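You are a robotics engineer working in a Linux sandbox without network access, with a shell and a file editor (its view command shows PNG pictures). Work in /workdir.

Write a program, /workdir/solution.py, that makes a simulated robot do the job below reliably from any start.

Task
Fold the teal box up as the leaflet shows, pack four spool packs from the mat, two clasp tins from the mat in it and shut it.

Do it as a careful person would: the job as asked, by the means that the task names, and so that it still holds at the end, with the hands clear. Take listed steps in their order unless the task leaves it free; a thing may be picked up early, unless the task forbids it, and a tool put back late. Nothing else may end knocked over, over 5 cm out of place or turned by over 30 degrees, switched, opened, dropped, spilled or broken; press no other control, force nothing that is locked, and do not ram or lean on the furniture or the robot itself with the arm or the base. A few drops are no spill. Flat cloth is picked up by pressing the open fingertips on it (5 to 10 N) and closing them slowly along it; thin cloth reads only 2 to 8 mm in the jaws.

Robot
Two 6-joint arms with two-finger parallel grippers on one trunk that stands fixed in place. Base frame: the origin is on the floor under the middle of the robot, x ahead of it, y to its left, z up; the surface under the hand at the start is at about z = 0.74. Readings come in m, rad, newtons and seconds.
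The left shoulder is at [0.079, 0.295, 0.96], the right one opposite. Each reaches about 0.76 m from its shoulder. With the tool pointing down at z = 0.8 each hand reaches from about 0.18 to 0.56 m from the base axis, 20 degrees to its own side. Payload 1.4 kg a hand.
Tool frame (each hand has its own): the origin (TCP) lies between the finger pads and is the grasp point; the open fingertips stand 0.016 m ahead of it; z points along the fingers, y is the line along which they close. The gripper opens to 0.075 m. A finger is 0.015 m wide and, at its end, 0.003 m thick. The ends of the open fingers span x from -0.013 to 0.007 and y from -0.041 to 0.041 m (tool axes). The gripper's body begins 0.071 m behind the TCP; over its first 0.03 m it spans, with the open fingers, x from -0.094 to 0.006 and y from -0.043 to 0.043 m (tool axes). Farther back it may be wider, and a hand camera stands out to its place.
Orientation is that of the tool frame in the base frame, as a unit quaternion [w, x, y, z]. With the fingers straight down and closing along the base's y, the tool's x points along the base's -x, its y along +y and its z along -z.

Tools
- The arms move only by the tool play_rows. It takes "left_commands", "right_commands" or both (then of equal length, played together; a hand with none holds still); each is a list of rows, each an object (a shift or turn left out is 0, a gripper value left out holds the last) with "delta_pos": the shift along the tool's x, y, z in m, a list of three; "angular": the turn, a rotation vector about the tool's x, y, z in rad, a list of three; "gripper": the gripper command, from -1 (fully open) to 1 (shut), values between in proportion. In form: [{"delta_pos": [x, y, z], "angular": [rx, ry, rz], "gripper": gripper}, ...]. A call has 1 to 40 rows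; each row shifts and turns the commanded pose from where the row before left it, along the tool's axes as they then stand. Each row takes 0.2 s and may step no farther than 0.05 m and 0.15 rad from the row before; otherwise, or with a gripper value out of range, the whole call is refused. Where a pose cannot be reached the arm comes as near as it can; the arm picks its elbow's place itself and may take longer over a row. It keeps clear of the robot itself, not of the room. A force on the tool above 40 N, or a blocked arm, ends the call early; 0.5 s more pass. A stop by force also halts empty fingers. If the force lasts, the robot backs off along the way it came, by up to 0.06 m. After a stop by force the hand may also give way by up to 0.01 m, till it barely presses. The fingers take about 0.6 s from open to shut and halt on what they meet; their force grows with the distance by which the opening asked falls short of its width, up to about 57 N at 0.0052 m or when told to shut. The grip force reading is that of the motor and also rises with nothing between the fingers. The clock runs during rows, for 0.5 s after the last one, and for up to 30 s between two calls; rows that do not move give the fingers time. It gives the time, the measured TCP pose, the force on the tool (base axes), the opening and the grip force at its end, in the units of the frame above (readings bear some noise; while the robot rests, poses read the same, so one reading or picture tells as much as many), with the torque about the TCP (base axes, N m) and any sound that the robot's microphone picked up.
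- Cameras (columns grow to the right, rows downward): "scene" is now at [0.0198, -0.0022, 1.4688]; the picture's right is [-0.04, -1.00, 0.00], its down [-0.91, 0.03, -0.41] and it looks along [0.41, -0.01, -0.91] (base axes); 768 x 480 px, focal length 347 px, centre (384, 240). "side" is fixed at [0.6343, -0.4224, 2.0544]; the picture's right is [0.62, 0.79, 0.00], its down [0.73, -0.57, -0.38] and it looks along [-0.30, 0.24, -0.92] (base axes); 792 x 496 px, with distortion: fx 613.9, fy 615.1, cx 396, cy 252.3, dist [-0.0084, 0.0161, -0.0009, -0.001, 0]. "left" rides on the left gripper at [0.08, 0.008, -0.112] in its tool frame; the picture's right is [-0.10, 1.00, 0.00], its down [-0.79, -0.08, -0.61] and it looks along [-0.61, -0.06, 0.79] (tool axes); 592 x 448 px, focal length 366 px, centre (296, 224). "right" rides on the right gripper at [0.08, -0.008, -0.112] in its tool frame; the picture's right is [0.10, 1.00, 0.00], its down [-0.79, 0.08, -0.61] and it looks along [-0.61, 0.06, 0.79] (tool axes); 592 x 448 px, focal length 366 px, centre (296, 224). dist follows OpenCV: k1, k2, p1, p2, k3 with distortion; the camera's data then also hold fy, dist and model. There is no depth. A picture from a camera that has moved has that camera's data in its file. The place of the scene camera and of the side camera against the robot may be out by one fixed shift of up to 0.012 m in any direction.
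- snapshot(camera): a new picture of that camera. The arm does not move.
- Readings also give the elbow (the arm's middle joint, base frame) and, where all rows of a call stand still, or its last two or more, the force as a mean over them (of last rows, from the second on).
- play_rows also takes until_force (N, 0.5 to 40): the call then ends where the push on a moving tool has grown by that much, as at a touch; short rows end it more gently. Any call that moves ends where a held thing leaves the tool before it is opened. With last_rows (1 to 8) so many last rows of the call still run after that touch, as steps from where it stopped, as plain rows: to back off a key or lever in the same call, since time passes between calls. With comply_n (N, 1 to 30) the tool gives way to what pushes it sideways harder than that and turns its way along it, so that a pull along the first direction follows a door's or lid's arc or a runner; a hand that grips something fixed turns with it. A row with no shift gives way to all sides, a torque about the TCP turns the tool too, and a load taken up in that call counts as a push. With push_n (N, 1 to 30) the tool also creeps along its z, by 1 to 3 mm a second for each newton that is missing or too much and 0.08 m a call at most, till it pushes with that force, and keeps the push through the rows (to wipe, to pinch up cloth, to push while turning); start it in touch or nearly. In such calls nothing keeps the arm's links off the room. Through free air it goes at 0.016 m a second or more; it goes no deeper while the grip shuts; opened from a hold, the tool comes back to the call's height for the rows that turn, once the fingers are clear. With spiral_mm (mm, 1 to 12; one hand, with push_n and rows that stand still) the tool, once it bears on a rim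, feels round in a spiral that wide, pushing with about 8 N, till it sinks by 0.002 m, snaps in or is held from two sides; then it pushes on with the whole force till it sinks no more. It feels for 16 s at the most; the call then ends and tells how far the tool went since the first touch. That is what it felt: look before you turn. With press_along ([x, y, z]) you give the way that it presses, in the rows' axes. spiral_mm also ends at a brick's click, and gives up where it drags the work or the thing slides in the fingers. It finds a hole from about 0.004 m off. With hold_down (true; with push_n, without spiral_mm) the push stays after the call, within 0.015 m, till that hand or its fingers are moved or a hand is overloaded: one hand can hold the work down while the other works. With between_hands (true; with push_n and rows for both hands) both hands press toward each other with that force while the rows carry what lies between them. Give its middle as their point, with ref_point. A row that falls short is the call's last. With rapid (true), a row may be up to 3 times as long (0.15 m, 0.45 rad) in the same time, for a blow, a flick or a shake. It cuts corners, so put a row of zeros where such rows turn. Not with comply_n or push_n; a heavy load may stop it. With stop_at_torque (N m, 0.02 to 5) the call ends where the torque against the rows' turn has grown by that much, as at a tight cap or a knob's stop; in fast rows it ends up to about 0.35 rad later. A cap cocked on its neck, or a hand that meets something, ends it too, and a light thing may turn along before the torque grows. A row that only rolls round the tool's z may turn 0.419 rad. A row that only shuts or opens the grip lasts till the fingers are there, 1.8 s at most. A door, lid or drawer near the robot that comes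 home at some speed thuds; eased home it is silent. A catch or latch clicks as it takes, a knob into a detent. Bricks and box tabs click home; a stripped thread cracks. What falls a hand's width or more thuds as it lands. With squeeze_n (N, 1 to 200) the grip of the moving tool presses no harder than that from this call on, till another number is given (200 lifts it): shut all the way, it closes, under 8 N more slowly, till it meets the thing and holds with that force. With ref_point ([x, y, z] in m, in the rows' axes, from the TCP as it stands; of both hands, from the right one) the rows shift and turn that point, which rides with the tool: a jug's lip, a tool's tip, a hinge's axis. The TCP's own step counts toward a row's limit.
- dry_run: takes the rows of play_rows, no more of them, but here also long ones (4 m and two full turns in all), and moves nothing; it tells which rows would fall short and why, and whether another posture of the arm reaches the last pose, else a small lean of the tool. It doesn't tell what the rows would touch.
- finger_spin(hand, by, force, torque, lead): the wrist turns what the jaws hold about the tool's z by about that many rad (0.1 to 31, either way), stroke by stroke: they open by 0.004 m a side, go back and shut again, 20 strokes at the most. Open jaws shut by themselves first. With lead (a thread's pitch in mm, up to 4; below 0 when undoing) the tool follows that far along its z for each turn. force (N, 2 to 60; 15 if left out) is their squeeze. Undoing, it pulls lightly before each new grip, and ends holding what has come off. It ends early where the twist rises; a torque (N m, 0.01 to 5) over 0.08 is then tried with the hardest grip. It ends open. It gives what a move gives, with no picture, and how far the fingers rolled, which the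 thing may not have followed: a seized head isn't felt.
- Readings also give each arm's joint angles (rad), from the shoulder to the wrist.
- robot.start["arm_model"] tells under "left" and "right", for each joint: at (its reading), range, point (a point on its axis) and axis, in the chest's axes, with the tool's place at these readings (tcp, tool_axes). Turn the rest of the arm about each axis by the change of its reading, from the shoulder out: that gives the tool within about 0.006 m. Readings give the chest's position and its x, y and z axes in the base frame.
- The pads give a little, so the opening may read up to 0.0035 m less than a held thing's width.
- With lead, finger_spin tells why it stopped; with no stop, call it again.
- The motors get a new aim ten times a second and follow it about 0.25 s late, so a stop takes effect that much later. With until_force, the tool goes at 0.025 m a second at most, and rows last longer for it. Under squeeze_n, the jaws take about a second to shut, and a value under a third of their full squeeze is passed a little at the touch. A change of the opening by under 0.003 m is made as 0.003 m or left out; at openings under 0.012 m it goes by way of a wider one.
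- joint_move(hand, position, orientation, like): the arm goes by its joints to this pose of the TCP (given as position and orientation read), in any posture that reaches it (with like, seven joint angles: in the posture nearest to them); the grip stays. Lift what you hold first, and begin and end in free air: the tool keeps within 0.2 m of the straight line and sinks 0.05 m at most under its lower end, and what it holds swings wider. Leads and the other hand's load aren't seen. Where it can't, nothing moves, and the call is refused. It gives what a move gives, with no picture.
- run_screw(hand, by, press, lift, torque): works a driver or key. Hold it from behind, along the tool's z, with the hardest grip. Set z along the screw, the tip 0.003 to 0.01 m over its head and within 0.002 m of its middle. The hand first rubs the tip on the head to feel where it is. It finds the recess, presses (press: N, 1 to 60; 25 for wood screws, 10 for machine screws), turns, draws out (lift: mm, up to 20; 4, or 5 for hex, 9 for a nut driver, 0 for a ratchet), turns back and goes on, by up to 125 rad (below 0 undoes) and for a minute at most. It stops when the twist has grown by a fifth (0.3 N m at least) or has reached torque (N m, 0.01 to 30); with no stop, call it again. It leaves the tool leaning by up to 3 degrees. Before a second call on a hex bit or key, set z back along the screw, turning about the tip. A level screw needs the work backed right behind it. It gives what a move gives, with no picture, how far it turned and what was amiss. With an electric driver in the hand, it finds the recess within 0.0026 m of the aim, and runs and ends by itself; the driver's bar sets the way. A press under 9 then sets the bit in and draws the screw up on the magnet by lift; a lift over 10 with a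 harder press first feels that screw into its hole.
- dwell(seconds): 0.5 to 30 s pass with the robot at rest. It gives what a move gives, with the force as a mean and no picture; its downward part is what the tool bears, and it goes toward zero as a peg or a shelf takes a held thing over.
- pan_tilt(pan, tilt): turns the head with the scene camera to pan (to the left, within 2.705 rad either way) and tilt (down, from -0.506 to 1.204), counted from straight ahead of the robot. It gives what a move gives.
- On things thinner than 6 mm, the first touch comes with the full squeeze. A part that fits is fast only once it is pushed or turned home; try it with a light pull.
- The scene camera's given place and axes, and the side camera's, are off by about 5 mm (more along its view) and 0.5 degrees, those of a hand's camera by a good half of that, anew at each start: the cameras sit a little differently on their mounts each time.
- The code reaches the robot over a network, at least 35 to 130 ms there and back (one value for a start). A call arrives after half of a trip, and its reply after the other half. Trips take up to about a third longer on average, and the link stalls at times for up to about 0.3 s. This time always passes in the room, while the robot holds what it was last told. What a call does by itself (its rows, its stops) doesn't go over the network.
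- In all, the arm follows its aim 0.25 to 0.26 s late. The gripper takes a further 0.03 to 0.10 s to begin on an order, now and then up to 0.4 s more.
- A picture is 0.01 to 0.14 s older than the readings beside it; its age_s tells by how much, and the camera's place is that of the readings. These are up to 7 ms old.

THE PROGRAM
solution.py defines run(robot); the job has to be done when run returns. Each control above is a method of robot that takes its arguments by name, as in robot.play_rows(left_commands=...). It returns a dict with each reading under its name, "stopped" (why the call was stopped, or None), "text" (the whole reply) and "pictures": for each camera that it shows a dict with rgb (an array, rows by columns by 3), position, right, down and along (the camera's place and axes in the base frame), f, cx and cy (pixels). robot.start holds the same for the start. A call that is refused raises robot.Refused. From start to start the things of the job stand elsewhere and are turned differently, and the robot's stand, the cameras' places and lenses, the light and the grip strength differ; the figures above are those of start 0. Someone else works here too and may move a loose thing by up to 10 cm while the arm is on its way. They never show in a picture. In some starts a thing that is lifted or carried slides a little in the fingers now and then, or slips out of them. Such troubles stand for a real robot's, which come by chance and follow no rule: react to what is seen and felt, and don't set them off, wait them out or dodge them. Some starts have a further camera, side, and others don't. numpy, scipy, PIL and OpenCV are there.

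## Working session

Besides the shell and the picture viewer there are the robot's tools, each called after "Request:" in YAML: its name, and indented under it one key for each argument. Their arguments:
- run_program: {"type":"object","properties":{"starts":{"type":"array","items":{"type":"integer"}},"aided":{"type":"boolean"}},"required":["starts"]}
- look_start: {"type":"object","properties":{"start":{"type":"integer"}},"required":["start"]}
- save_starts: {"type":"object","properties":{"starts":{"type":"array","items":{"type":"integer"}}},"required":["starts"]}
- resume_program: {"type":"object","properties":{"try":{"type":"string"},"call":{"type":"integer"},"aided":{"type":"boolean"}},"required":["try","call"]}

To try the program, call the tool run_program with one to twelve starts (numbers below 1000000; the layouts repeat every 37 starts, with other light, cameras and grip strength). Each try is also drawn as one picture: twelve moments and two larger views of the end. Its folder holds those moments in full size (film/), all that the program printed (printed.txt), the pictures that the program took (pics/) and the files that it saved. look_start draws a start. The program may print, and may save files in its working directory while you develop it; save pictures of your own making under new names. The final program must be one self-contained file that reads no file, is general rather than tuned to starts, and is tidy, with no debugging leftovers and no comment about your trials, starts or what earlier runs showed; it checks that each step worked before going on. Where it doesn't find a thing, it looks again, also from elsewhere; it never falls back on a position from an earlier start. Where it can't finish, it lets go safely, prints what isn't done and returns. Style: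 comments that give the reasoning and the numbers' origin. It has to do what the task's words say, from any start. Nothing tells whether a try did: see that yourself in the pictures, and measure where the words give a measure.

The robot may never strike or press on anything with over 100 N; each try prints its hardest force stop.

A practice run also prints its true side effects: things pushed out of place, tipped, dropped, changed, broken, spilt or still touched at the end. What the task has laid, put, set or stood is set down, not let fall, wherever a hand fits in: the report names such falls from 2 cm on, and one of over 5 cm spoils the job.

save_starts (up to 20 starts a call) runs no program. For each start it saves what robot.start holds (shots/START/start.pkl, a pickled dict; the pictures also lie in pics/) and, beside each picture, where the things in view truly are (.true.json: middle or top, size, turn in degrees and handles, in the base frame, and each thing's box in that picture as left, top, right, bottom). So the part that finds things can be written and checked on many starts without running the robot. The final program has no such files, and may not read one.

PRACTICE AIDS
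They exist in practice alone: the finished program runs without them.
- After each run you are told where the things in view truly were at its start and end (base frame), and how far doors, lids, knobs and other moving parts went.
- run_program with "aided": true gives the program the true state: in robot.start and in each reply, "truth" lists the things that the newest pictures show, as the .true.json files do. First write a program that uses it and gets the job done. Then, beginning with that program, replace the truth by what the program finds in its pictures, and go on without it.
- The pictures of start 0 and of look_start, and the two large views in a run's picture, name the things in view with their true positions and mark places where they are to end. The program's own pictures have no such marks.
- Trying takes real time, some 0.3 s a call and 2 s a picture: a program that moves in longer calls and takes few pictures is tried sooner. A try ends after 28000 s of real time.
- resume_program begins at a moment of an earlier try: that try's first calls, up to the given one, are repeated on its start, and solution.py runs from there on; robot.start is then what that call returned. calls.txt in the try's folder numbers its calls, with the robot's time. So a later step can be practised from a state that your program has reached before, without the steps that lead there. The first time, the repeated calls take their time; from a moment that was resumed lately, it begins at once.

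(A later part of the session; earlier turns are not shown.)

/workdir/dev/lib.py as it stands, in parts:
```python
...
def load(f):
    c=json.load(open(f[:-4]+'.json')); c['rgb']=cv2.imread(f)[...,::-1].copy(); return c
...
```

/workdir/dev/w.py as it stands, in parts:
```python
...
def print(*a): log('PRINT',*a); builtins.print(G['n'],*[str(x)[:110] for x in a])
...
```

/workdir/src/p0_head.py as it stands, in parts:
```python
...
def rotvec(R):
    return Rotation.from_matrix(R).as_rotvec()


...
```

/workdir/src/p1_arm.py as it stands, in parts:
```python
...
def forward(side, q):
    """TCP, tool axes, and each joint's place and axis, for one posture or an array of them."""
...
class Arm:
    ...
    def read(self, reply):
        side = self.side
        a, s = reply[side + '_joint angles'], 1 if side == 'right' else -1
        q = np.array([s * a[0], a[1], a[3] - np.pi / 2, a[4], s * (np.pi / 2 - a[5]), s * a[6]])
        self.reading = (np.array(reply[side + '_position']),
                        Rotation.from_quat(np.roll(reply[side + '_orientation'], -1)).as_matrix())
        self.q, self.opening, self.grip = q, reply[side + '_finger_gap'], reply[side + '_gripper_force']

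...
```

Request:
run_program:
  starts: [0]
  aided: true

```text
start 0: the program ran to its end; ended at 241 s after 161 calls; force stops 1, the hardest at 42 N; side effects: none; picture: runs/101_start0/film.png
truly, at the start (base frame, m): teal box middle [0.339, -0.163, 0.741], turned 158.0 degrees; spool pack middle [0.359, 0.207, 0.759], turned -101.0 degrees; teal box inside top [0.338, -0.165, 0.743], turned 158.0 degrees; spool pack middle [0.272, 0.22, 0.759], turned -95.0 degrees; spool pack middle [0.257, 0.127, 0.759], turned -104.0 degrees; spool pack middle [0.344, 0.114, 0.759], turned -93.0 degrees; clasp tin middle [0.431, 0.1, 0.756], turned -99.0 degrees; clasp tin middle [0.446, 0.193, 0.756], turned -99.0 degrees; teal box front wall middle [0.382, -0.059, 0.741], turned to -0.0 degrees (shut 90.0, open 0.0); teal box right side middle [0.225, -0.116, 0.741], turned to 0.0 degrees (shut 90.0, open 0.0); teal box right front ear middle [0.268, -0.013, 0.741], turned to -0.0 degrees (shut 90.0, open 0.0); teal box wall top middle [0.393, -0.031, 0.741], turned to -0.0 degrees (shut 90.0, open 0.0); teal box inner wall middle [0.404, -0.004, 0.741], turned to -0.0 degrees (shut 90.0, open 0.0); mat middle [0.352, 0.16, 0.742], turned -99.0 degrees; teal box back wall middle [0.296, -0.268, 0.741], turned to -0.0 degrees (shut 90.0, open 0.0); teal box right back ear middle [0.182, -0.221, 0.741], turned to 0.0 degrees (shut 90.0, open 0.0)
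truly, at the end (base frame, m): teal box middle [0.339, -0.163, 0.741], turned 158.0 degrees; spool pack middle [0.359, 0.207, 0.759], turned -101.0 degrees; teal box inside top [0.338, -0.165, 0.743], turned 158.0 degrees; spool pack middle [0.272, 0.22, 0.759], turned -95.0 degrees; spool pack middle [0.257, 0.127, 0.759], turned -104.0 degrees; spool pack middle [0.344, 0.114, 0.759], turned -93.0 degrees; clasp tin middle [0.431, 0.1, 0.756], turned -99.0 degrees; clasp tin middle [0.446, 0.193, 0.756], turned -99.0 degrees; teal box lid flap middle [0.215, -0.464, 0.741], turned to 0.0 degrees (shut 90.0, open 0.0); teal box left lid wing middle [0.357, -0.414, 0.741], turned to 0.0 degrees (shut 90.0, open 0.0); teal box lid middle [0.254, -0.368, 0.741], turned to -0.0 degrees (shut 90.0, open 0.0); teal box right lid wing middle [0.149, -0.328, 0.741], turned to 0.0 degrees (shut 90.0, open 0.0); teal box left back ear middle [0.41, -0.314, 0.741], turned to 0.0 degrees (shut 90.0, open 0.0); teal box back wall middle [0.296, -0.268, 0.741], turned to -0.0 degrees (shut 90.0, open 0.0); teal box right back ear middle [0.182, -0.221, 0.741], turned to 0.0 degrees (shut 90.0, open 0.0); teal box left side middle [0.453, -0.21, 0.741], turned to 0.0 degrees (shut 90.0, open 0.0)
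truly, parts that move: teal box front wall turns from 90 (shut) to 0 (open) degrees: -0 at the start, -0 to -0 on the way, -0 at the end; teal box right side turns from 90 (shut) to 0 (open) degrees: 0 at the start, 0 to 0 on the way, 0 at the end; teal box right front ear turns from 90 (shut) to 0 (open) degrees: -0 at the start, -0 to -0 on the way, -0 at the end; teal box wall top turns from 90 (shut) to 0 (open) degrees: -0 at the start, -0 to -0 on the way, -0 at the end; teal box inner wall turns from 90 (shut) to 0 (open) degrees: -0 at the start, -0 to -0 on the way, -0 at the end; teal box back wall turns from 90 (shut) to 0 (open) degrees: -0 at the start, -0 to -0 on the way, -0 at the end; teal box right back ear turns from 90 (shut) to 0 (open) degrees: 0 at the start, 0 to 0 on the way, 0 at the end; teal box lid flap turns from 90 (shut) to 0 (open) degrees: 0 at the start, 0 to 0 on the way, 0 at the end
161 DONE
| [330 -159 -23]  252s
```

```bash
cd /workdir; cat > dev/c14.py <<'EOF'
exec(open('/workdir/dev/lib.py').read())
for P,t,u,H,e,L in pickle.load(open(sorted(glob.glob('runs/*/exp.pkl'))[-1],'rb')):
    if not L: print(P,t,u,e); continue
    N,qs,q,F,c,r=L[-1]; a,b=forward('right',qs),forward('right',q); d=c[0]-r[0]
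    print(P[:2],t,u,H,e[17:60].split(':')[-1][:22],'N',N,'dq',qs-q,'F %.0f'%np.linalg.norm(F),'lag %.0f/%.2f'%(np.linalg.norm(d)*1e3,np.linalg.norm(rotvec(c[1]@r[1].T))),(d*1e3).round(),(r[1].T@d*1e3).round(),'wrist %.0f'%(np.linalg.norm(a[2][4]-b[2][4])*1e3))
EOF
python3 dev/c14.py
```

```text
[ 0.52 -0.5 ] 0 0 0  the arm was blocked ( N 30.0 dq [ 0.003  0.17   0.073 -0.023  0.131 -0.014] F 29 lag 117/0.26 [-54.  43. -95.] [-19.  65.  96.] wrist 100
[ 0.52 -0.5 ] 20 0 0  the arm was blocked ( N 24.0 dq [0.005 0.134 0.077 0.174 0.116 0.045] F 23 lag 137/0.41 [-98.  54. -79.] [ -8. 131.  41.] wrist 82
[ 0.52 -0.5 ] 40 0 0  the arm was blocked ( N 13.5 dq [0.004 0.072 0.037 0.159 0.035 0.02 ] F 12 lag 90/0.27 [-62.  27. -59.] [ 0. 90.  6.] wrist 46
[ 0.52 -0.5 ] 20 0 0.3  the arm was blocked ( N 12.0 dq [-0.004  0.079  0.054  0.159  0.066  0.034] F 12 lag 97/0.30 [-73.  33. -54.] [ 0. 93. 26.] wrist 54
[ 0.42 -0.52] -15 0 0  the arm was blocked ( N 34.5 dq [-0.002  0.173  0.066 -0.268  0.155 -0.053] F 36 lag 104/0.17 [   8.   25. -101.] [-24. -19.  99.] wrist 96
[ 0.42 -0.52] 10 35 0  the arm was blocked ( N 34.5 dq [ 0.002  0.169  0.093  0.065 -0.242  0.011] F 35 lag 134/0.41 [-102.   37.  -79.] [ 65. 112.  35.] wrist 86
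[ 0.42 -0.52] 45 0 0.3  the arm was blocked ( N 12.0 dq [0.002 0.064 0.033 0.213 0.024 0.043] F 12 lag 93/0.31 [-68.  33. -55.] [ 9. 92. -9.] wrist 41
[ 0.27 -0.55] 0 40 0  the force on the tool N 36.0 dq [ 0.006  0.143  0.064 -0.178 -0.275  0.005] F 39 lag 84/0.28 [-50.   4. -67.] [71. 35. 29.] wrist 58
[ 0.27 -0.55] -35 0 0  the arm was blocked ( N 28.5 dq [ 0.001  0.131  0.022 -0.492  0.074 -0.064] F 34 lag 123/0.36 [  59.  -38. -101.] [ -20. -112.   47.] wrist 76
[ 0.3  -0.58] 45 0 0.3  the arm was blocked ( N 13.5 dq [-0.001  0.061  0.033  0.257  0.038  0.047] F 14 lag 99/0.35 [-61.  57. -54.] [ 10.  97. -16.] wrist 41
```

```bash
cd /workdir && wc -l src/*.py && cat mk.sh && cat dev/lg.sh && ls
```

```text
   104 src/p0_head.py
   296 src/p1_arm.py
    94 src/p2_box.py
   225 src/p3_view.py
    83 src/p4_items.py
   302 src/p5_bench.py
   261 src/p6_plan.py
   525 src/p7_fold.py
   179 src/p8_pack.py
   143 src/p9_main.py
  2212 total
#!/bin/bash
# mk.sh ["python line"]: development build; mk.sh final: the program itself
cd /workdir
if [ "$1" = final ]; then cat src/p[0-9]*.py > solution.py; else { cat src/p[0-9]*.py dev/w.py; echo "$1"; } > solution.py; fi
(cd /tmp && python3 -c "exec(compile(open('/workdir/solution.py').read(),'s','exec'))") && wc -l solution.py
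#!/bin/bash
# lg.sh run [from-regex] [to-regex]: log without travel lines
sed -n "/${2:-STAGE raise_sides}/,/${3:-STEPS}/p" /workdir/runs/$1/log.txt | grep -v -E "^[0-9]+ [0-9]+s travel" | sed -E 's/^([0-9]+) [0-9]+s ([a-z_]+):[0-9]+<[a-zA-Z_<>]+:[0-9]+/\1 \2/; s/\| items.*//' | cut -c1-${W:-140}
dev
mk.sh
pics
runs
shots
solution.py
src
start0
view
```

```bash
cd /workdir && cat src/p7*.py
```

```text
# -------------------------------------------------------------------- strokes

PAD = 0.003  # the fingertips stand this much farther apart than the opening reads
OPEN = WIDE + PAD
AXLE = np.array([0, BOARD / 2])
SINK = -0.004  # aiming this far into what is touched covers the error of the hand's height
GENTLY = 0.004  # m a row at touch-down; faster, the knock reads near the 40 N stop
# A crease yields at about 0.2 N m, a fresh one at half as much again. Held for 5 s, it then
# rests at 0.59 of the angle it was bent to: a right angle takes 152 degrees.
HOLD = 25  # rows


class Crease:
    """A hinge line on the table and how a hand stands to it, with its jaws closing across the line.

    Points and forces in the plane across it are (outward, up). A tilt lifts the outer finger.
    """

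    def __init__(self, place, outward, length, way):
        self.origin, self.outward, self.length = np.r_[place, 0], np.r_[outward, 0], length
        self.axis, self.flip = cross(self.outward, UP), way.flip
        self.R = upright(self.axis * way.flip, way.lean)

    def space(self, vector):
        return self.outward * vector[0] + UP * vector[1]

    def jaws(self, inner, outer, on_inner=(0, 0), on_outer=(0, 0), shut=None):
        """Both fingertips and the force that each is to give; shut: a span to ask for instead of theirs."""
        across, a, b = np.subtract(outer, inner), self.space(on_inner), self.space(on_outer)
        gap = max(0, (np.hypot(*across) if shut is None else shut) - PAD)
        return Aim(self.origin + self.space(inner + across / 2), turn(self.axis, bearing(across)) @ self.R, gap,
                   wrench(a + b, cross(self.space(across / 2), b - a)))

    def finger(self, outer, tilt, force=(0, 0), span=PAD):
        """Only the outer fingertip works."""
        return self.jaws(outer - span * ray(tilt), outer, on_outer=force)

    def pinch(self, depth, tilt, span, height=SINK, press=0, pull=0, share=1, shut=None):
        """The inner fingertip presses on the card, depth inside the hinge."""
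        inner, force = np.array([-depth, BOARD + height + 0.002 * max(0, ray(tilt)[1])]), np.array([-pull, -press])
        return self.jaws(inner, inner + span * ray(tilt), force * (1 + share) / 2, force * (1 - share) / 2, shut)

    def astride(self, tilt, radius, span=PAD, press=0):
        """The panel lies between the fingers and along them, their tips at a radius from the hinge."""
        along, half = ray(90 + tilt), ray(tilt) * span / 2
        middle, force = AXLE + radius * along, -press * (along + (0, 1)) / 4
        return self.jaws(middle - half, middle + half, force, force)

    def tips(self, hand):
        """Where the inner and the outer fingertip are."""
        p, R, gap, _ = hand.pose()
        half = -self.flip * R[:, 1] * (gap + PAD) / 2
        return [np.array([(tip - self.origin) @ self.outward, tip[2]]) for tip in (p - half, p + half)]

    def measure(self, hand):
        """Depth, tilt and span, as pinch takes them."""
        inner, outer = self.tips(hand)
        return -inner[0], bearing(outer - inner), np.hypot(*(outer - inner))


def land(hand, crease, depth, span, press, over=0):
    """Set the inner fingertip on the card and the outer one on the table; gives depth and tilt."""
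    tilt = -np.degrees(BOARD / span)
    hand.come(crease.pinch(depth, tilt, span, 0.035 + over))
    hand.go([crease.pinch(depth, tilt, span, 0.008)], speed=0.01)
    depth -= crease.measure(hand)[0] - depth  # friction leaves the tips some mm off; now that can be read
    hand.go([crease.pinch(depth, tilt, span), crease.pinch(depth, tilt, span, press=press, share=0.3)], speed=GENTLY)
    return crease.measure(hand)[0], tilt


def let_go(hand, crease, press):
    depth, tilt, span = crease.measure(hand)
    depth = max(depth, 0)
    hand.relax()
    hand.go([crease.pinch(depth, tilt * 0.8, min(OPEN, span + 0.025), press=press / 3),
             crease.pinch(depth + 0.004, tilt / 2, OPEN, 0.004), crease.pinch(depth + 0.008, 0, OPEN, 0.012),
             crease.pinch(depth + 0.008, 0, OPEN, 0.06)], closing=0.012, turning=0.14, squeeze_n=200)


def prise(hand, crease, span, press, squeeze, pull, shut_by, top):
    """Lift a flat panel by friction on its cut edge, while the inner fingertip keeps the card down."""
    depth, tilt = land(hand, crease, span - crease.length - 0.0065, span, press)
    shut = depth + crease.length - shut_by
    hand.go([crease.pinch(depth, tilt, span, press=press, pull=pull, share=0.3, shut=shut)] * 3,
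            closing=0.005, squeeze_n=squeeze)
    depth, _, span = crease.measure(hand)
    hand.go([crease.pinch(depth, t, span, press=press, pull=pull, shut=shut) for t in np.arange(tilt + 1, top, 1.3)],
            closing=1, squeeze_n=squeeze)


def crack(hand, crease):
    """Take a fresh crease over its peak; the long pinch bears more before the edge slips."""
    prise(hand, crease, min(OPEN, crease.length + 0.03), press=19, squeeze=14, pull=4, shut_by=0.012, top=15)
    let_go(hand, crease, 19)


def lift(hand, crease, angle, top=42):
    """With the inner fingertip in the crease itself, the panel turns with the hand like a gripped bar."""
    rise = crease.length * ray(max(angle, 5))
    # The squeeze is only as hard as the inner fingertip's friction bears, till the panel rises against it.
    press, squeeze = (19, 14) if angle < 4 else (15, 12)
    depth, tilt = land(hand, crease, 0.01, crease.length + 0.017, press, rise[1])
    grip = {'pull': 3.5, 'shut': rise[0] - 0.005}
    hand.go([crease.pinch(depth, tilt, crease.length + 0.017, press=press, share=0.6, **grip)] * 3,
            closing=0.0045, squeeze_n=squeeze)
    depth, _, span = crease.measure(hand)
    aims = [crease.pinch(depth, t, span, press=np.interp(t, (12, 36), (press, 11)), **grip)
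            for t in np.linspace(tilt, top, 20)[1:]]
    hand.go(aims + aims[-1:] * 8, closing=1, squeeze_n=squeeze)
    let_go(hand, crease, 11)


def overbend(hand, crease, radius, top):
    """Holding the upright panel by its faces, lay it over inward and come back."""
    aims = [crease.astride(t, radius, press=5) for t in np.linspace(0, top, 14)]
    hand.go(aims + aims[-1:] * HOLD, turning=0.11)
    hand.go([crease.astride(top / 2, radius, press=2), crease.astride(0, radius + 0.002),
             crease.astride(0, radius + 0.004, 0.043), crease.astride(0, crease.length + 0.025, 0.043)],
            speed=0.02, turning=0.12, closing=0.012)


def erect(hand, crease, angle, top):
    """Shut the jaws round a slanting panel while rising: its edge rides up the outer finger."""
    out, up = crease.length * ray(angle)
    overlap, span = min(0.026, up - 0.001), out + 0.02
    height = up - 0.001 - overlap
    hand.come(crease.pinch(0.008, -2, span, 0.03 + up))
    hand.go([crease.pinch(0.008, -2, span, height + 0.008)], speed=0.01)
    depth = 0.016 - crease.measure(hand)[0]
    hand.go([crease.pinch(depth, -2, span, height - 0.001, press=0 if height > 0 else 3)], speed=0.003)
    aims = []
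    for now in np.r_[np.arange(span - 0.004, 0.004, -0.0035), PAD]:
        edge = crease.length * ray(max(angle, bearing((now - PAD, overlap))))
        outer = min(edge[0] + BOARD / 2, (out + now) / 2 + 0.002)
        aims.append(crease.pinch(now - outer, -2, now, edge[1] - overlap - 0.007, press=4, share=0))
    hand.go(aims, closing=1, squeeze_n=200)
    overbend(hand, crease, crease.length - overlap - 0.003, top)


def take_upright(hand, crease, radius, squeeze=200):
    hand.come(crease.astride(0, crease.length + 0.025, 0.048))
    hand.go([crease.astride(0, radius, 0.048), crease.astride(0, radius)], closing=0.012, squeeze_n=squeeze)


def outer_panel(name, state, tries):
    """The next step for a side wall, a wing or the flap."""
    angle, panel = state[name], PANELS[name]
    line = panel.hinge[:2], panel.outward[:2], {'wall': WALL, 'wing': WING, 'flap': FLAP}[name.split()[-1]]
    # The flap only has to lead into the box; it gets its last bend as the lid shuts.
    full = 22 if name == 'flap' else 61 + (2 * tries if angle > 60 else 0)

    def stroke(hand):
        crease, top = Crease(*line, hand.way), hand.way.spot
        if angle < 4 and tries % 2:
            crack(hand, crease)
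        elif angle < 17:  # any flatter, and the jaws of erect jam on the edge
            lift(hand, crease, angle)
        elif angle < 58:
            erect(hand, crease, angle, top)
        else:
            take_upright(hand, crease, crease.length / 2)
            overbend(hand, crease, crease.length / 2, top)

    # Where no hand reaches the full bend, a part of it at least gives a wall to carry the box by.
    tops = [(0, full), (0.5, 25)] if 17 <= angle < 58 and name.endswith('wall') else [(0, full)]
    ways = [Way(cost + abs(lean) / 200, flip, lean, top) for cost, top in tops for flip in (1, -1)
            for lean in (0, 15, 30, -12)[:4 if angle < 17 else 3]]
    leaves = {name: angle + 16 if angle < 17 else 0.59 * (90 + full)}
    if angle >= 17:  # a side wall's ears meet the flat panels beside them and are bent back a little
        leaves.update({ear: -8 for ear in HINGED if PANELS[ear].parent == name})
    return Step(name, stroke, [ways], EITHER_HAND, leaves)


def pin_ways(spots, state):
    """Shut fingers that press on one of these spots, from any side that the box leaves free."""
    card, ways = cKDTree(box_points(state)), []
    for spot, heading, lean in product(spots, range(0, 360, 60), (12, 30)):
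        aim = Aim(np.array(spot), upright(np.r_[ray(heading), 0], lean), 0)
        centres, radii = hand_in_space(aim)
        if (card.query(centres)[0] - radii)[centres[:, 2] > spot[2] + 0.015].min() > 0.006:
            ways.append(Way(lean / 600, spot=aim))
    return ways


def pin(hand, aim, press):
    hand.come(raised(aim, 0.08))
    hand.go([raised(aim, 0.008)], speed=0.012)
    hand.go([raised(aim, SINK), raised(aim, SINK)._replace(push=wrench(-UP * press))], speed=GENTLY)


def unpin(hand):
    aim = hand.aim._replace(push=NO_PUSH)
    hand.go([aim, raised(aim, 0.08)], speed=0.02)


def fold_ear(name, state, tries):
    """Grip the ear by its faces and roll the wrist, while the other hand keeps the blank from turning."""
    end, which, _ = name.split()
    s, t = ENDS[end], 1 if which == 'front' else -1
    corner, wall, angle = np.array([s * SIDE_HINGE, t * EAR_HINGE, BOARD / 2]), state[end + ' wall'], state[name]
    top = 153 + (4 * tries if angle > 60 else 0)

    def stroke(hand, helper):
        flip, lean = hand.way.flip, hand.way.lean

        def on_ear(wall, angle, gap=0, height=0, torque=0):
            tilt = turn(Y * -s, wall)
            up, inward = tilt @ X * s, tilt @ UP
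            along = Y * t * ray(angle)[0] + inward * ray(angle)[1]
            # The fingers widen toward the tool's -x; that side has to stay clear of the wall.
            p = corner + up * (0.029 + height) + along * (0.05 if flip > 0 else 0.043)
            R = np.array([along * flip, cross(-up, along * flip), -up]).T @ turn(Y, -lean)
            return Aim(p, R, gap, wrench((0, 0, 0), cross(Y * t, inward) * torque))

        hand.come(on_ear(wall, angle, 0.04, 0.045))
        pin(helper, helper.way.spot, 11)
        hand.go([on_ear(wall, angle, 0.04)] + [on_ear(wall, angle)] * 2, closing=0.012, squeeze_n=200)
        aims = [on_ear(87, a, torque=0.25) for a in np.arange(top, angle, -6)[::-1]]
        hand.go(aims + aims[-1:] * HOLD, turning=0.12)
        hand.go([on_ear(87, a) for a in np.linspace(top, 90, 8)] + [on_ear(87, 90, 0.025), on_ear(87, 90, 0.025, 0.045)],
                turning=0.14, closing=0.012)
        unpin(helper)

    grips = [Way(0.02 * (flip < 0) + lean / 400, flip, lean) for flip in (1, -1) for lean in (0, 10, 20)]
    spots = [(x, y, BOARD) for x in (-0.055, 0.055) for y in (0.175, 0.12, -0.19, -0.27)
             if np.hypot(x - corner[0], y - corner[1]) > 0.095]
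    return Step(name, stroke, [grips, pin_ways(spots, state)], EITHER_WAY_ROUND, {name: 0.59 * top})


# The front is a chain of three panels. Its strokes are made from outside by a hand that leans
# far out (LOW), so that its finger gets under the card and the edge slides along it.
LOW = -50
FRONT = TOP_HINGE - FRONT_HINGE
FRONT_WAYS = [Way(0, -1, 20), Way(0.1, -1, 8), Way(0.1, -1, 30)]
RIGHT_AND_LEFT, LEFT_AND_RIGHT = [('right', 'left')], [('left', 'right')]


def crease_wall_top(state):
    """A fresh crease of the wall top would not yield later. One hand prises up the inner wall with
    its fingertip just behind that crease; the other gets under the edge and takes it further."""
    length = INNER_END - TOP_HINGE

    def stroke(hand, helper):
        own = Crease((-0.02, TOP_HINGE), (0, 1), length, hand.way)
        beside = Crease((0.052, TOP_HINGE), (0, 1), length, helper.way)

        def free(tip):
            return beside.finger(np.array(tip), LOW, span=0.025)

        def under(angle, share):
            tip = AXLE + length * ray(angle) + BOARD / 2 * ray(angle - 90) - 0.013 * ray(max(angle, 90 + LOW))
            return beside.finger(tip, LOW, share * 4.7 * ray(angle + 90), 0.025)

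        helper.come(free((0.11, 0.07)))
        prise(hand, own, OPEN, press=17, squeeze=12, pull=3, shut_by=0.01, top=17)
        helper.go([free((0.075, 0.02)), free((0.066, 0.006))])
        helper.go([free((0.052, 0.006)), under(20, 0), under(24, 0.7)], speed=0.008)
        depth, _, span = own.measure(hand)
        helper.go([under(30, 1)], partner=own.pinch(depth + 0.003, 17, span + 0.007, press=17, pull=1),
                  speed=0.008, closing=1, squeeze_n=200)
        helper.go([under(angle, 1.1) for angle in np.linspace(33, 56, 7)] + [under(56, 1.1)] * 15)
        helper.go([under(45, 0.5), under(25, 0), free((0.075, 0.012)), free((0.11, 0.09))])
        depth = own.measure(hand)[0]
        hand.go([own.pinch(depth, 0, OPEN, 0.002), own.pinch(depth, 0, OPEN, 0.07)])

    return Step('wall top', stroke, [FRONT_WAYS, [Way(0, -1, 0), Way(0.1, -1, 15)]], RIGHT_AND_LEFT,
                {'front wall': state['front wall'], 'wall top': 28, 'inner wall': 0})


BRACE_WAYS = [Way(0, -1, 24), Way(0.05, -1, 33), Way(0.1, -1, 12)]


def brace(hand):
    """One fingertip pins the base, the other keeps the near wall from being pushed open."""
    crease = Crease((-SIDE_HINGE, -0.035), (-1, 0), WALL, hand.way)
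    hand.come(crease.pinch(0.051, 0, OPEN, 0.085))
    hand.go([crease.pinch(0.051, 0, OPEN, 0.008)], speed=0.012)
    hand.go([crease.pinch(0.051, 3, OPEN), crease.pinch(0.051, 3, OPEN, press=16)], speed=GENTLY)
    depth = crease.measure(hand)[0]
    hand.go([crease.pinch(depth, 3, depth + PAD, press=16)])
    return crease


def unbrace(hand, crease):
    depth = crease.measure(hand)[0]
    clear = crease.pinch(depth, 0, OPEN, 0.004)
    back = -clear.R[:, 2] * (1, 1, 0)
    hand.go([crease.pinch(depth, 0, OPEN, -0.002), clear, clear._replace(p=clear.p + UP * 0.07 + back * 0.03),
             clear._replace(p=clear.p + UP * 0.09 + back * 0.12)], closing=0.012)


def fold_front_over(state):
    """One finger sweeps the whole front up against the ears, and the wall top on over them."""
    start, length = state['front wall'], INNER_END - TOP_HINGE
    bent = state['wall top'] + state['inner wall']

    def tip(wall, top):
        return (AXLE + FRONT * ray(wall) + length * ray(wall + top) + 0.004 * ray(wall + top - 90)
                - 0.0137 * ray(max(wall + top, 90 + LOW)))

    def stroke(hand, helper):
        crease = Crease((-0.02, FRONT_HINGE), (0, 1), FRONT, hand.way)
        braced = brace(helper)
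        first = np.array([tip(start, bent)[0], max(0.006, tip(start, bent)[1] - 0.01)])
        hand.come(crease.finger(first + (0.06, 0.08), LOW, span=0.025))
        hand.go([crease.finger(first + shift, LOW, span=0.025) for shift in ((0.04, 0.01), (0.025, 0), (0, 0))])
        stages = [(15, bent + 18, 4), (40, bent + 20, 3.5), (65, bent + 20, 3.5), (88, bent + 20, 3.5),
                  (90, max(60, bent + 20), 5), (90, 80, 6), (90, 97, 6), (90, 108, 6.5)]
        last, trim = (start, bent), np.zeros(2)
        for *angles, force in (stage for stage in stages if stage[0] > start):
            hand.go([crease.finger(tip(wall, top), LOW, force * ray(wall + top + 90) + trim, 0.025 if wall < 30 else PAD)
                     for wall, top in np.linspace(last, angles, 4)[1:]], closing=0.01)
            # The creases' forces are only roughly known; what is missing shows as a lag of the finger.
            last, trim = angles, np.clip(trim + 120 * (tip(*angles) - crease.tips(hand)[1]), -2, 2)
        hand.go([crease.finger(tip(*last), LOW, 6.5 * ray(sum(last) + 90) + trim)] * 15)
        hand.go([crease.finger(tip(88, 70), LOW, 3 * ray(250)), crease.finger(tip(70, 60), LOW, 2 * ray(220)),
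                 crease.finger(tip(50, 52), LOW), crease.finger(tip(50, 52) + (0.04, 0.03), LOW)])
        unbrace(helper, braced)

    return Step('front wall', stroke, [FRONT_WAYS, BRACE_WAYS], LEFT_AND_RIGHT,
                {'front wall': 52, 'wall top': 56, 'inner wall': 5})


def squeeze_home(hand, crease):
    """The tabs scrape over the base into their slots: squeeze at the very bottom till both click."""
    before = hand.clicks()
    for inner, tilt, push in (((-0.03, 0.018), -10, (5, -3)), ((-0.031, 0.01), -4, (4, -3))):
        outer = inner + ray(tilt) * (BOARD / 2 - inner[0]) / ray(tilt)[0]
        hand.go([crease.jaws(inner, outer, push, (-4, 0))], speed=0.006, closing=0.007)
    out = crease.tips(hand)[1][0]
    for spans in [(0.024, 0.019, 0.015, 0.012, 0.009, PAD, PAD)] + [(0.009, 0.012, 0.015, 0.009, PAD)] * 3:
        for span in spans if hand.clicks() < before + 2 or spans[0] > 0.02 else ():
            aim = crease.jaws((out - max(span, 0.01), 0.009), (out, 0.009), shut=span)._replace(push=wrench(-UP * 3))
            hand.go([aim] * 3, squeeze_n=200)
    # Wide open, lest an inner wall that did not catch hooks on the finger.
    aim = aim._replace(gap=0.065, push=NO_PUSH)
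    hand.go([aim, raised(aim, 0.09)])


def tuck_front(state):
    """The outer finger stands the front wall up, the inner one folds the inner wall down over the ears."""
    start = min(state['front wall'], 66)

    def tip(wall):
        return AXLE + FRONT * ray(wall) + BOARD / 2 * ray(wall - 90) - 0.012 * ray(max(wall, 90 + LOW))

    def stroke(hand, helper):
        crease = Crease((0, FRONT_HINGE), (0, 1), FRONT, hand.way)
        braced = brace(helper)
        first = np.maximum(tip(start) - (0, 0.008), 0.006)
        hand.come(crease.finger(first + (0.05, 0.08), LOW, span=OPEN))
        hand.go([crease.finger(first + shift, LOW, span=OPEN) for shift in ((0.04, 0.03), (0.025, 0), (0, 0))])
        trim = np.zeros(2)
        for walls in (np.linspace(start, 70, 4), np.linspace(70, 86, 4)):
            hand.go([crease.finger(tip(wall), LOW, 4.4 * ray(wall + 90) + trim, OPEN) for wall in walls[1:]])
            trim = np.clip(trim + 150 * (tip(walls[-1]) - crease.tips(hand)[1]), -3, 3)
        lift_by = trim[1]
        # slope: of the inner wall, below level. Past 90 the front wall would lever the ears inward.
        for slope, wall, force in ((-30, 87, 0), (-15, 87, 1), (0, 88, 3), (15, 89, 6), (30, 90, 7), (45, 90, 7)):
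            ridge = AXLE + FRONT * ray(wall) - (INNER_HINGE - TOP_HINGE) * ray(min(slope, 5))
            inner = ridge - np.interp(slope, (0, 56), (0.03, 0.034)) * ray(slope) + BOARD / 2 * ray(90 + slope)
            across, normal = ray(np.interp(slope, (-25, 0, 30, 60), (LOW, -36, -24, -12))), ray(wall - 90)
            outer = inner + across * ((AXLE - inner) @ normal + BOARD / 2) / (across @ normal)
            on_inner = force * ray(slope - 90)
            # The outer finger gives what is then missing of the front crease's 0.2 N m.
            on_outer = max(0, (0.2 - inner[0] * on_inner[1] + inner[1] * on_inner[0]) / max(0.03, outer[1]))
            on_outer = -on_outer * normal * np.interp(slope, (0, 55), (1, 0.7)) + (0, lift_by)
            hand.go([crease.jaws(inner, outer, on_inner, on_outer)], closing=0.007)
            lift_by = np.clip(lift_by + 150 * (outer - crease.tips(hand)[1])[1], -6, 3)
        unbrace(helper, braced)
        squeeze_home(hand, crease)

    return Step('inner wall', stroke, [FRONT_WAYS, BRACE_WAYS], LEFT_AND_RIGHT,
                {'front wall': 90, 'wall top': 84, 'inner wall': 96})


def seat_front(state):
    """For an inner wall that is down but has not caught."""
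    def stroke(hand):
        crease = Crease((0, FRONT_HINGE), (0, 1), FRONT, hand.way)
        hand.come(crease.jaws((-0.048, 0.085), (0.015, 0.085)))
        hand.go([crease.jaws((-0.048, 0.02), (0.015, 0.018))], speed=0.01)
        squeeze_home(hand, crease)

    ways = [Way(lean / 300, flip, lean) for flip in (1, -1) for lean in (10, 20)]
    return Step('tabs', stroke, [ways], EITHER_HAND, {'front wall': 90, 'wall top': 84, 'inner wall': 96})


def lid_end(wall, lid):
    """Where the lid ends, seen from the back wall's hinge."""
    return AXLE + (-FRONT_HINGE - LID_HINGE) * ray(wall) + LID * ray(wall + lid)


def raise_back_wall(state):
    """Lift the lid by its flap while the other hand pins the base: the back wall's crease bears the most."""
    def stroke(hand, helper):
        crease = Crease((-0.02, -FRONT_HINGE), (0, -1), FLAP, hand.way)

        def holding(wall, tilt, radius=0.022, span=PAD, share=1):
            middle, half = lid_end(wall, wall / 10) + radius * ray(90 + tilt), ray(tilt) * span / 2
            return crease.jaws(middle - half, middle + half, *[share * 0.7 * ray(wall + 90)] * 2)

        start, tilt = state['back wall'], np.clip(state['flap'] - 90, -12, 10)
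        hand.come(holding(start, tilt, 0.07, 0.05, 0))
        pin(helper, helper.way.spot, 11)
        hand.go([holding(start, tilt, span=0.05, share=0), holding(start, 0, share=0)], closing=0.012, squeeze_n=200)
        aims = [holding(wall, np.interp(wall, (35, 88), (10, 38))) for wall in np.linspace(start, 88, 23)]
        hand.go(aims + aims[-1:] * 15)
        hand.go([holding(75, 45), holding(62, 30, share=0.3), holding(52, 25, share=0),
                 holding(52, 25, span=0.043, share=0), holding(52, 25, 0.075, 0.043, 0)], closing=0.012)
        unpin(helper)

    spots = [(x, y, BOARD) for x in (-0.04, 0.04) for y in (0, 0.025)]
    grips = [Way(0, 1, 22), Way(0.05, 1, 10), Way(0.05, 1, 32)]
    return Step('back wall', stroke, [grips, pin_ways(spots, state)], RIGHT_AND_LEFT,
                {'back wall': 35, 'lid': 0, 'flap': state['flap']})


def slide(state, target):
    """Take the box to a pose by an upright side wall; a flat blank is dragged, and cannot be turned."""
    here, there = frame_of(state), Frame(*target)
    walls = [s for end, s in ENDS.items() if state[end + ' wall'] > 58]

    def moved(aim, share):
        between = Frame(*(pose_of(state) + (target - pose_of(state)) * share))
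        return here.inward(between.outward(aim))

    def carry(hand):
        s, y = hand.way.spot
        crease = Crease((s * SIDE_HINGE, y), (s, 0), WALL, hand.way)
        hand.come(crease.astride(0, 0.075, 0.04))
        hand.go([crease.astride(0, 0.032, 0.04), crease.astride(0, 0.032)], closing=0.01, squeeze_n=25)
        hand.go([moved(crease.astride(0, 0.032), share) for share in np.linspace(0.2, 1, 5)], speed=0.012, turning=0.05)
        hand.go([moved(crease.astride(0, radius, 0.034), 1) for radius in (0.032, 0.08)], closing=0.01, squeeze_n=200)

    def drag(hand):
        # The fingertips hold on card a little better than card holds on the table, and need that much push.
        aim, course = raised(hand.way.spot, SINK), here.R.T @ (there.origin - here.origin)
        push = wrench(12 * (0.5 * course / max(np.linalg.norm(course), 0.001) - UP))
        pin(hand, hand.way.spot, 12)
        hand.go([moved(aim, share)._replace(push=push) for share in (0, 0.5, 1, 1)], speed=0.008)
        unpin(hand)

    leaves = dict(zip(('x', 'y', 'yaw'), target))
    if walls:
        ways = [Way(lean / 300 + abs(y), flip, lean, (s, y)) for s in walls for y in (0, -0.035, 0.035)
                for flip in (1, -1) for lean in (0, 22)]
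        return Step('carry', carry, [ways], EITHER_HAND, leaves)
    spots = [(x, -0.06, BOARD) for x in (-0.04, 0.04)]
    return Step('drag', drag, [pin_ways(spots, state)], EITHER_HAND, leaves)


def shut_lid(state, packed):
    """One finger sweeps the lid over from behind and then backs the box. The other hand keeps the box
    from sliding till the lid leans over it, then leads the flap inside and presses the lid down."""
    start = state['back wall'] + state['lid']
    rest = min(packed, key=lambda item: (item.kind is not PACK, abs(item.y) > 0.03, item.x))

    def stroke(hand, helper):
        back = Crease((-0.01, -FRONT_HINGE), (0, -1), LID, hand.way)
        front = Crease((0, FRONT_HINGE), (0, 1), LID, helper.way)

        def behind(angle, force, off=0):
            """angle: of the lid, from where it lay flat. The back wall yields first, up to its stop."""
            wall, slope = min(90, angle - max(0, angle - 50) * 0.2), np.interp(angle, (35, 90, 150), (65, 68, 58))
            along, short = max(angle, slope), np.interp(angle, (100, 155), (0.022, 0.06))
            tip = lid_end(wall, angle - wall) - short * ray(along) + (0.005 + off) * ray(along - 90)
            return back.finger(tip, slope - 90, force * ray(angle + 90))

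        def backing(out, up, force=0):
            return back.finger(np.array([out, up]), -15, (-force, 0))

        def on_lid(slope, short, off=0):
            """slope: of the lid, above level."""
            return (-2 * FRONT_HINGE, WALL + 0.002) + (LID - short) * ray(slope) + (0.002 + off) * ray(slope + 90)

        def on_flap(slope, flap, radius, force, press=1, off=0):
            outer = on_lid(slope, 0, -0.002) + radius * ray(slope - flap) + (0.002 + off) * ray(slope - flap + 90)
            return front.jaws(on_lid(slope, 0.016, off), outer, press * ray(slope - 90), force * ray(slope - flap - 90))

        def pressing(slope, force):
            return front.jaws(on_lid(slope, 0.016), on_lid(slope, 0.016) + 0.05 * ray(-13), (0, -force))

        trim = np.zeros(3)

        def lead(aim, backed=None, gain=0.5):
            helper.go([aim._replace(p=aim.p + trim)], partner=None if backed is None else backing(0.006, 0.035, backed),
                      speed=0.007, closing=0.006)
            trim[:] = np.clip(trim + gain * (aim.p - helper.pose().p), -0.012, 0.012)

        if start < 115:
            top = Crease((rest.x, rest.y + 0.008), (0, 1), LID, helper.way)
            pin(helper, top.finger(np.array([0, rest.foot + rest.kind.height]), -40), 9)
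        hand.come(behind(start + 8, 0, 0.09))
        hand.go([behind(start, 0, 0.03), behind(start, 0)])
        hand.go([behind(angle, 1.5 if angle < 100 else 2.5) for angle in np.arange(130, start - 6, -5)[::-1]]
                or [hand.aim])
        if start < 115:
            aim = helper.aim._replace(push=NO_PUSH)
            helper.go([aim._replace(p=aim.p + shift) for shift in ((0, 0, 0), (0, 0.045, 0.035), (0, 0.15, 0.06))],
                      speed=0.02)
        hand.go([behind(angle, 2.5) for angle in (134, 138, 143)])
        near = on_flap(32, 68, 0.028, 0, 0, 0.012)
        helper.come(near._replace(p=near.p + (0, 0.03, 0.03)))
        lead(near)
        lead(on_flap(31, 70, 0.028, 0, 0.7))
        hand.go([Aim(hand.aim.p + (0, -0.02, 0.025), hand.aim.R), backing(0.03, 0.09), backing(0.02, 0.035),
                 backing(0.007, 0.035)])
        # The flap's edge clears the inner wall only from 98 degrees on; past 115 it would stay bent too far.
        for slope, flap, radius, force in ((29, 85, 0.028, 1.5), (26, 100, 0.028, 3), (22, 108, 0.028, 4),
                                           (18, 108, 0.028, 4), (14, 106, 0.025, 4), (11, 102, 0.02, 3)):
            lead(on_flap(slope, flap, radius, force), 0.7 * force)
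        lead(pressing(10, 1.5), 2)
        for slope, force in ((6, 2), (2, 3), (0, 5), (0, 8)):
            lead(pressing(slope, force), 3, 0.3)
        helper.go([helper.aim] * HOLD)
        aim = helper.aim._replace(push=NO_PUSH)
        helper.go([aim, raised(aim, 0.04)], speed=0.004)
        hand.go([backing(0.03, 0.035), backing(0.04, 0.12)], speed=0.008)

    sweeps = [Way(0, 1, 22), Way(0.05, 1, 10), Way(0.05, 1, 32)]
    return Step('lid', stroke, [sweeps, [Way(0, -1, 13), Way(0.05, -1, 3), Way(0.05, -1, 25)]], RIGHT_AND_LEFT,
                {'back wall': 89, 'lid': 92, 'flap': 87})
```

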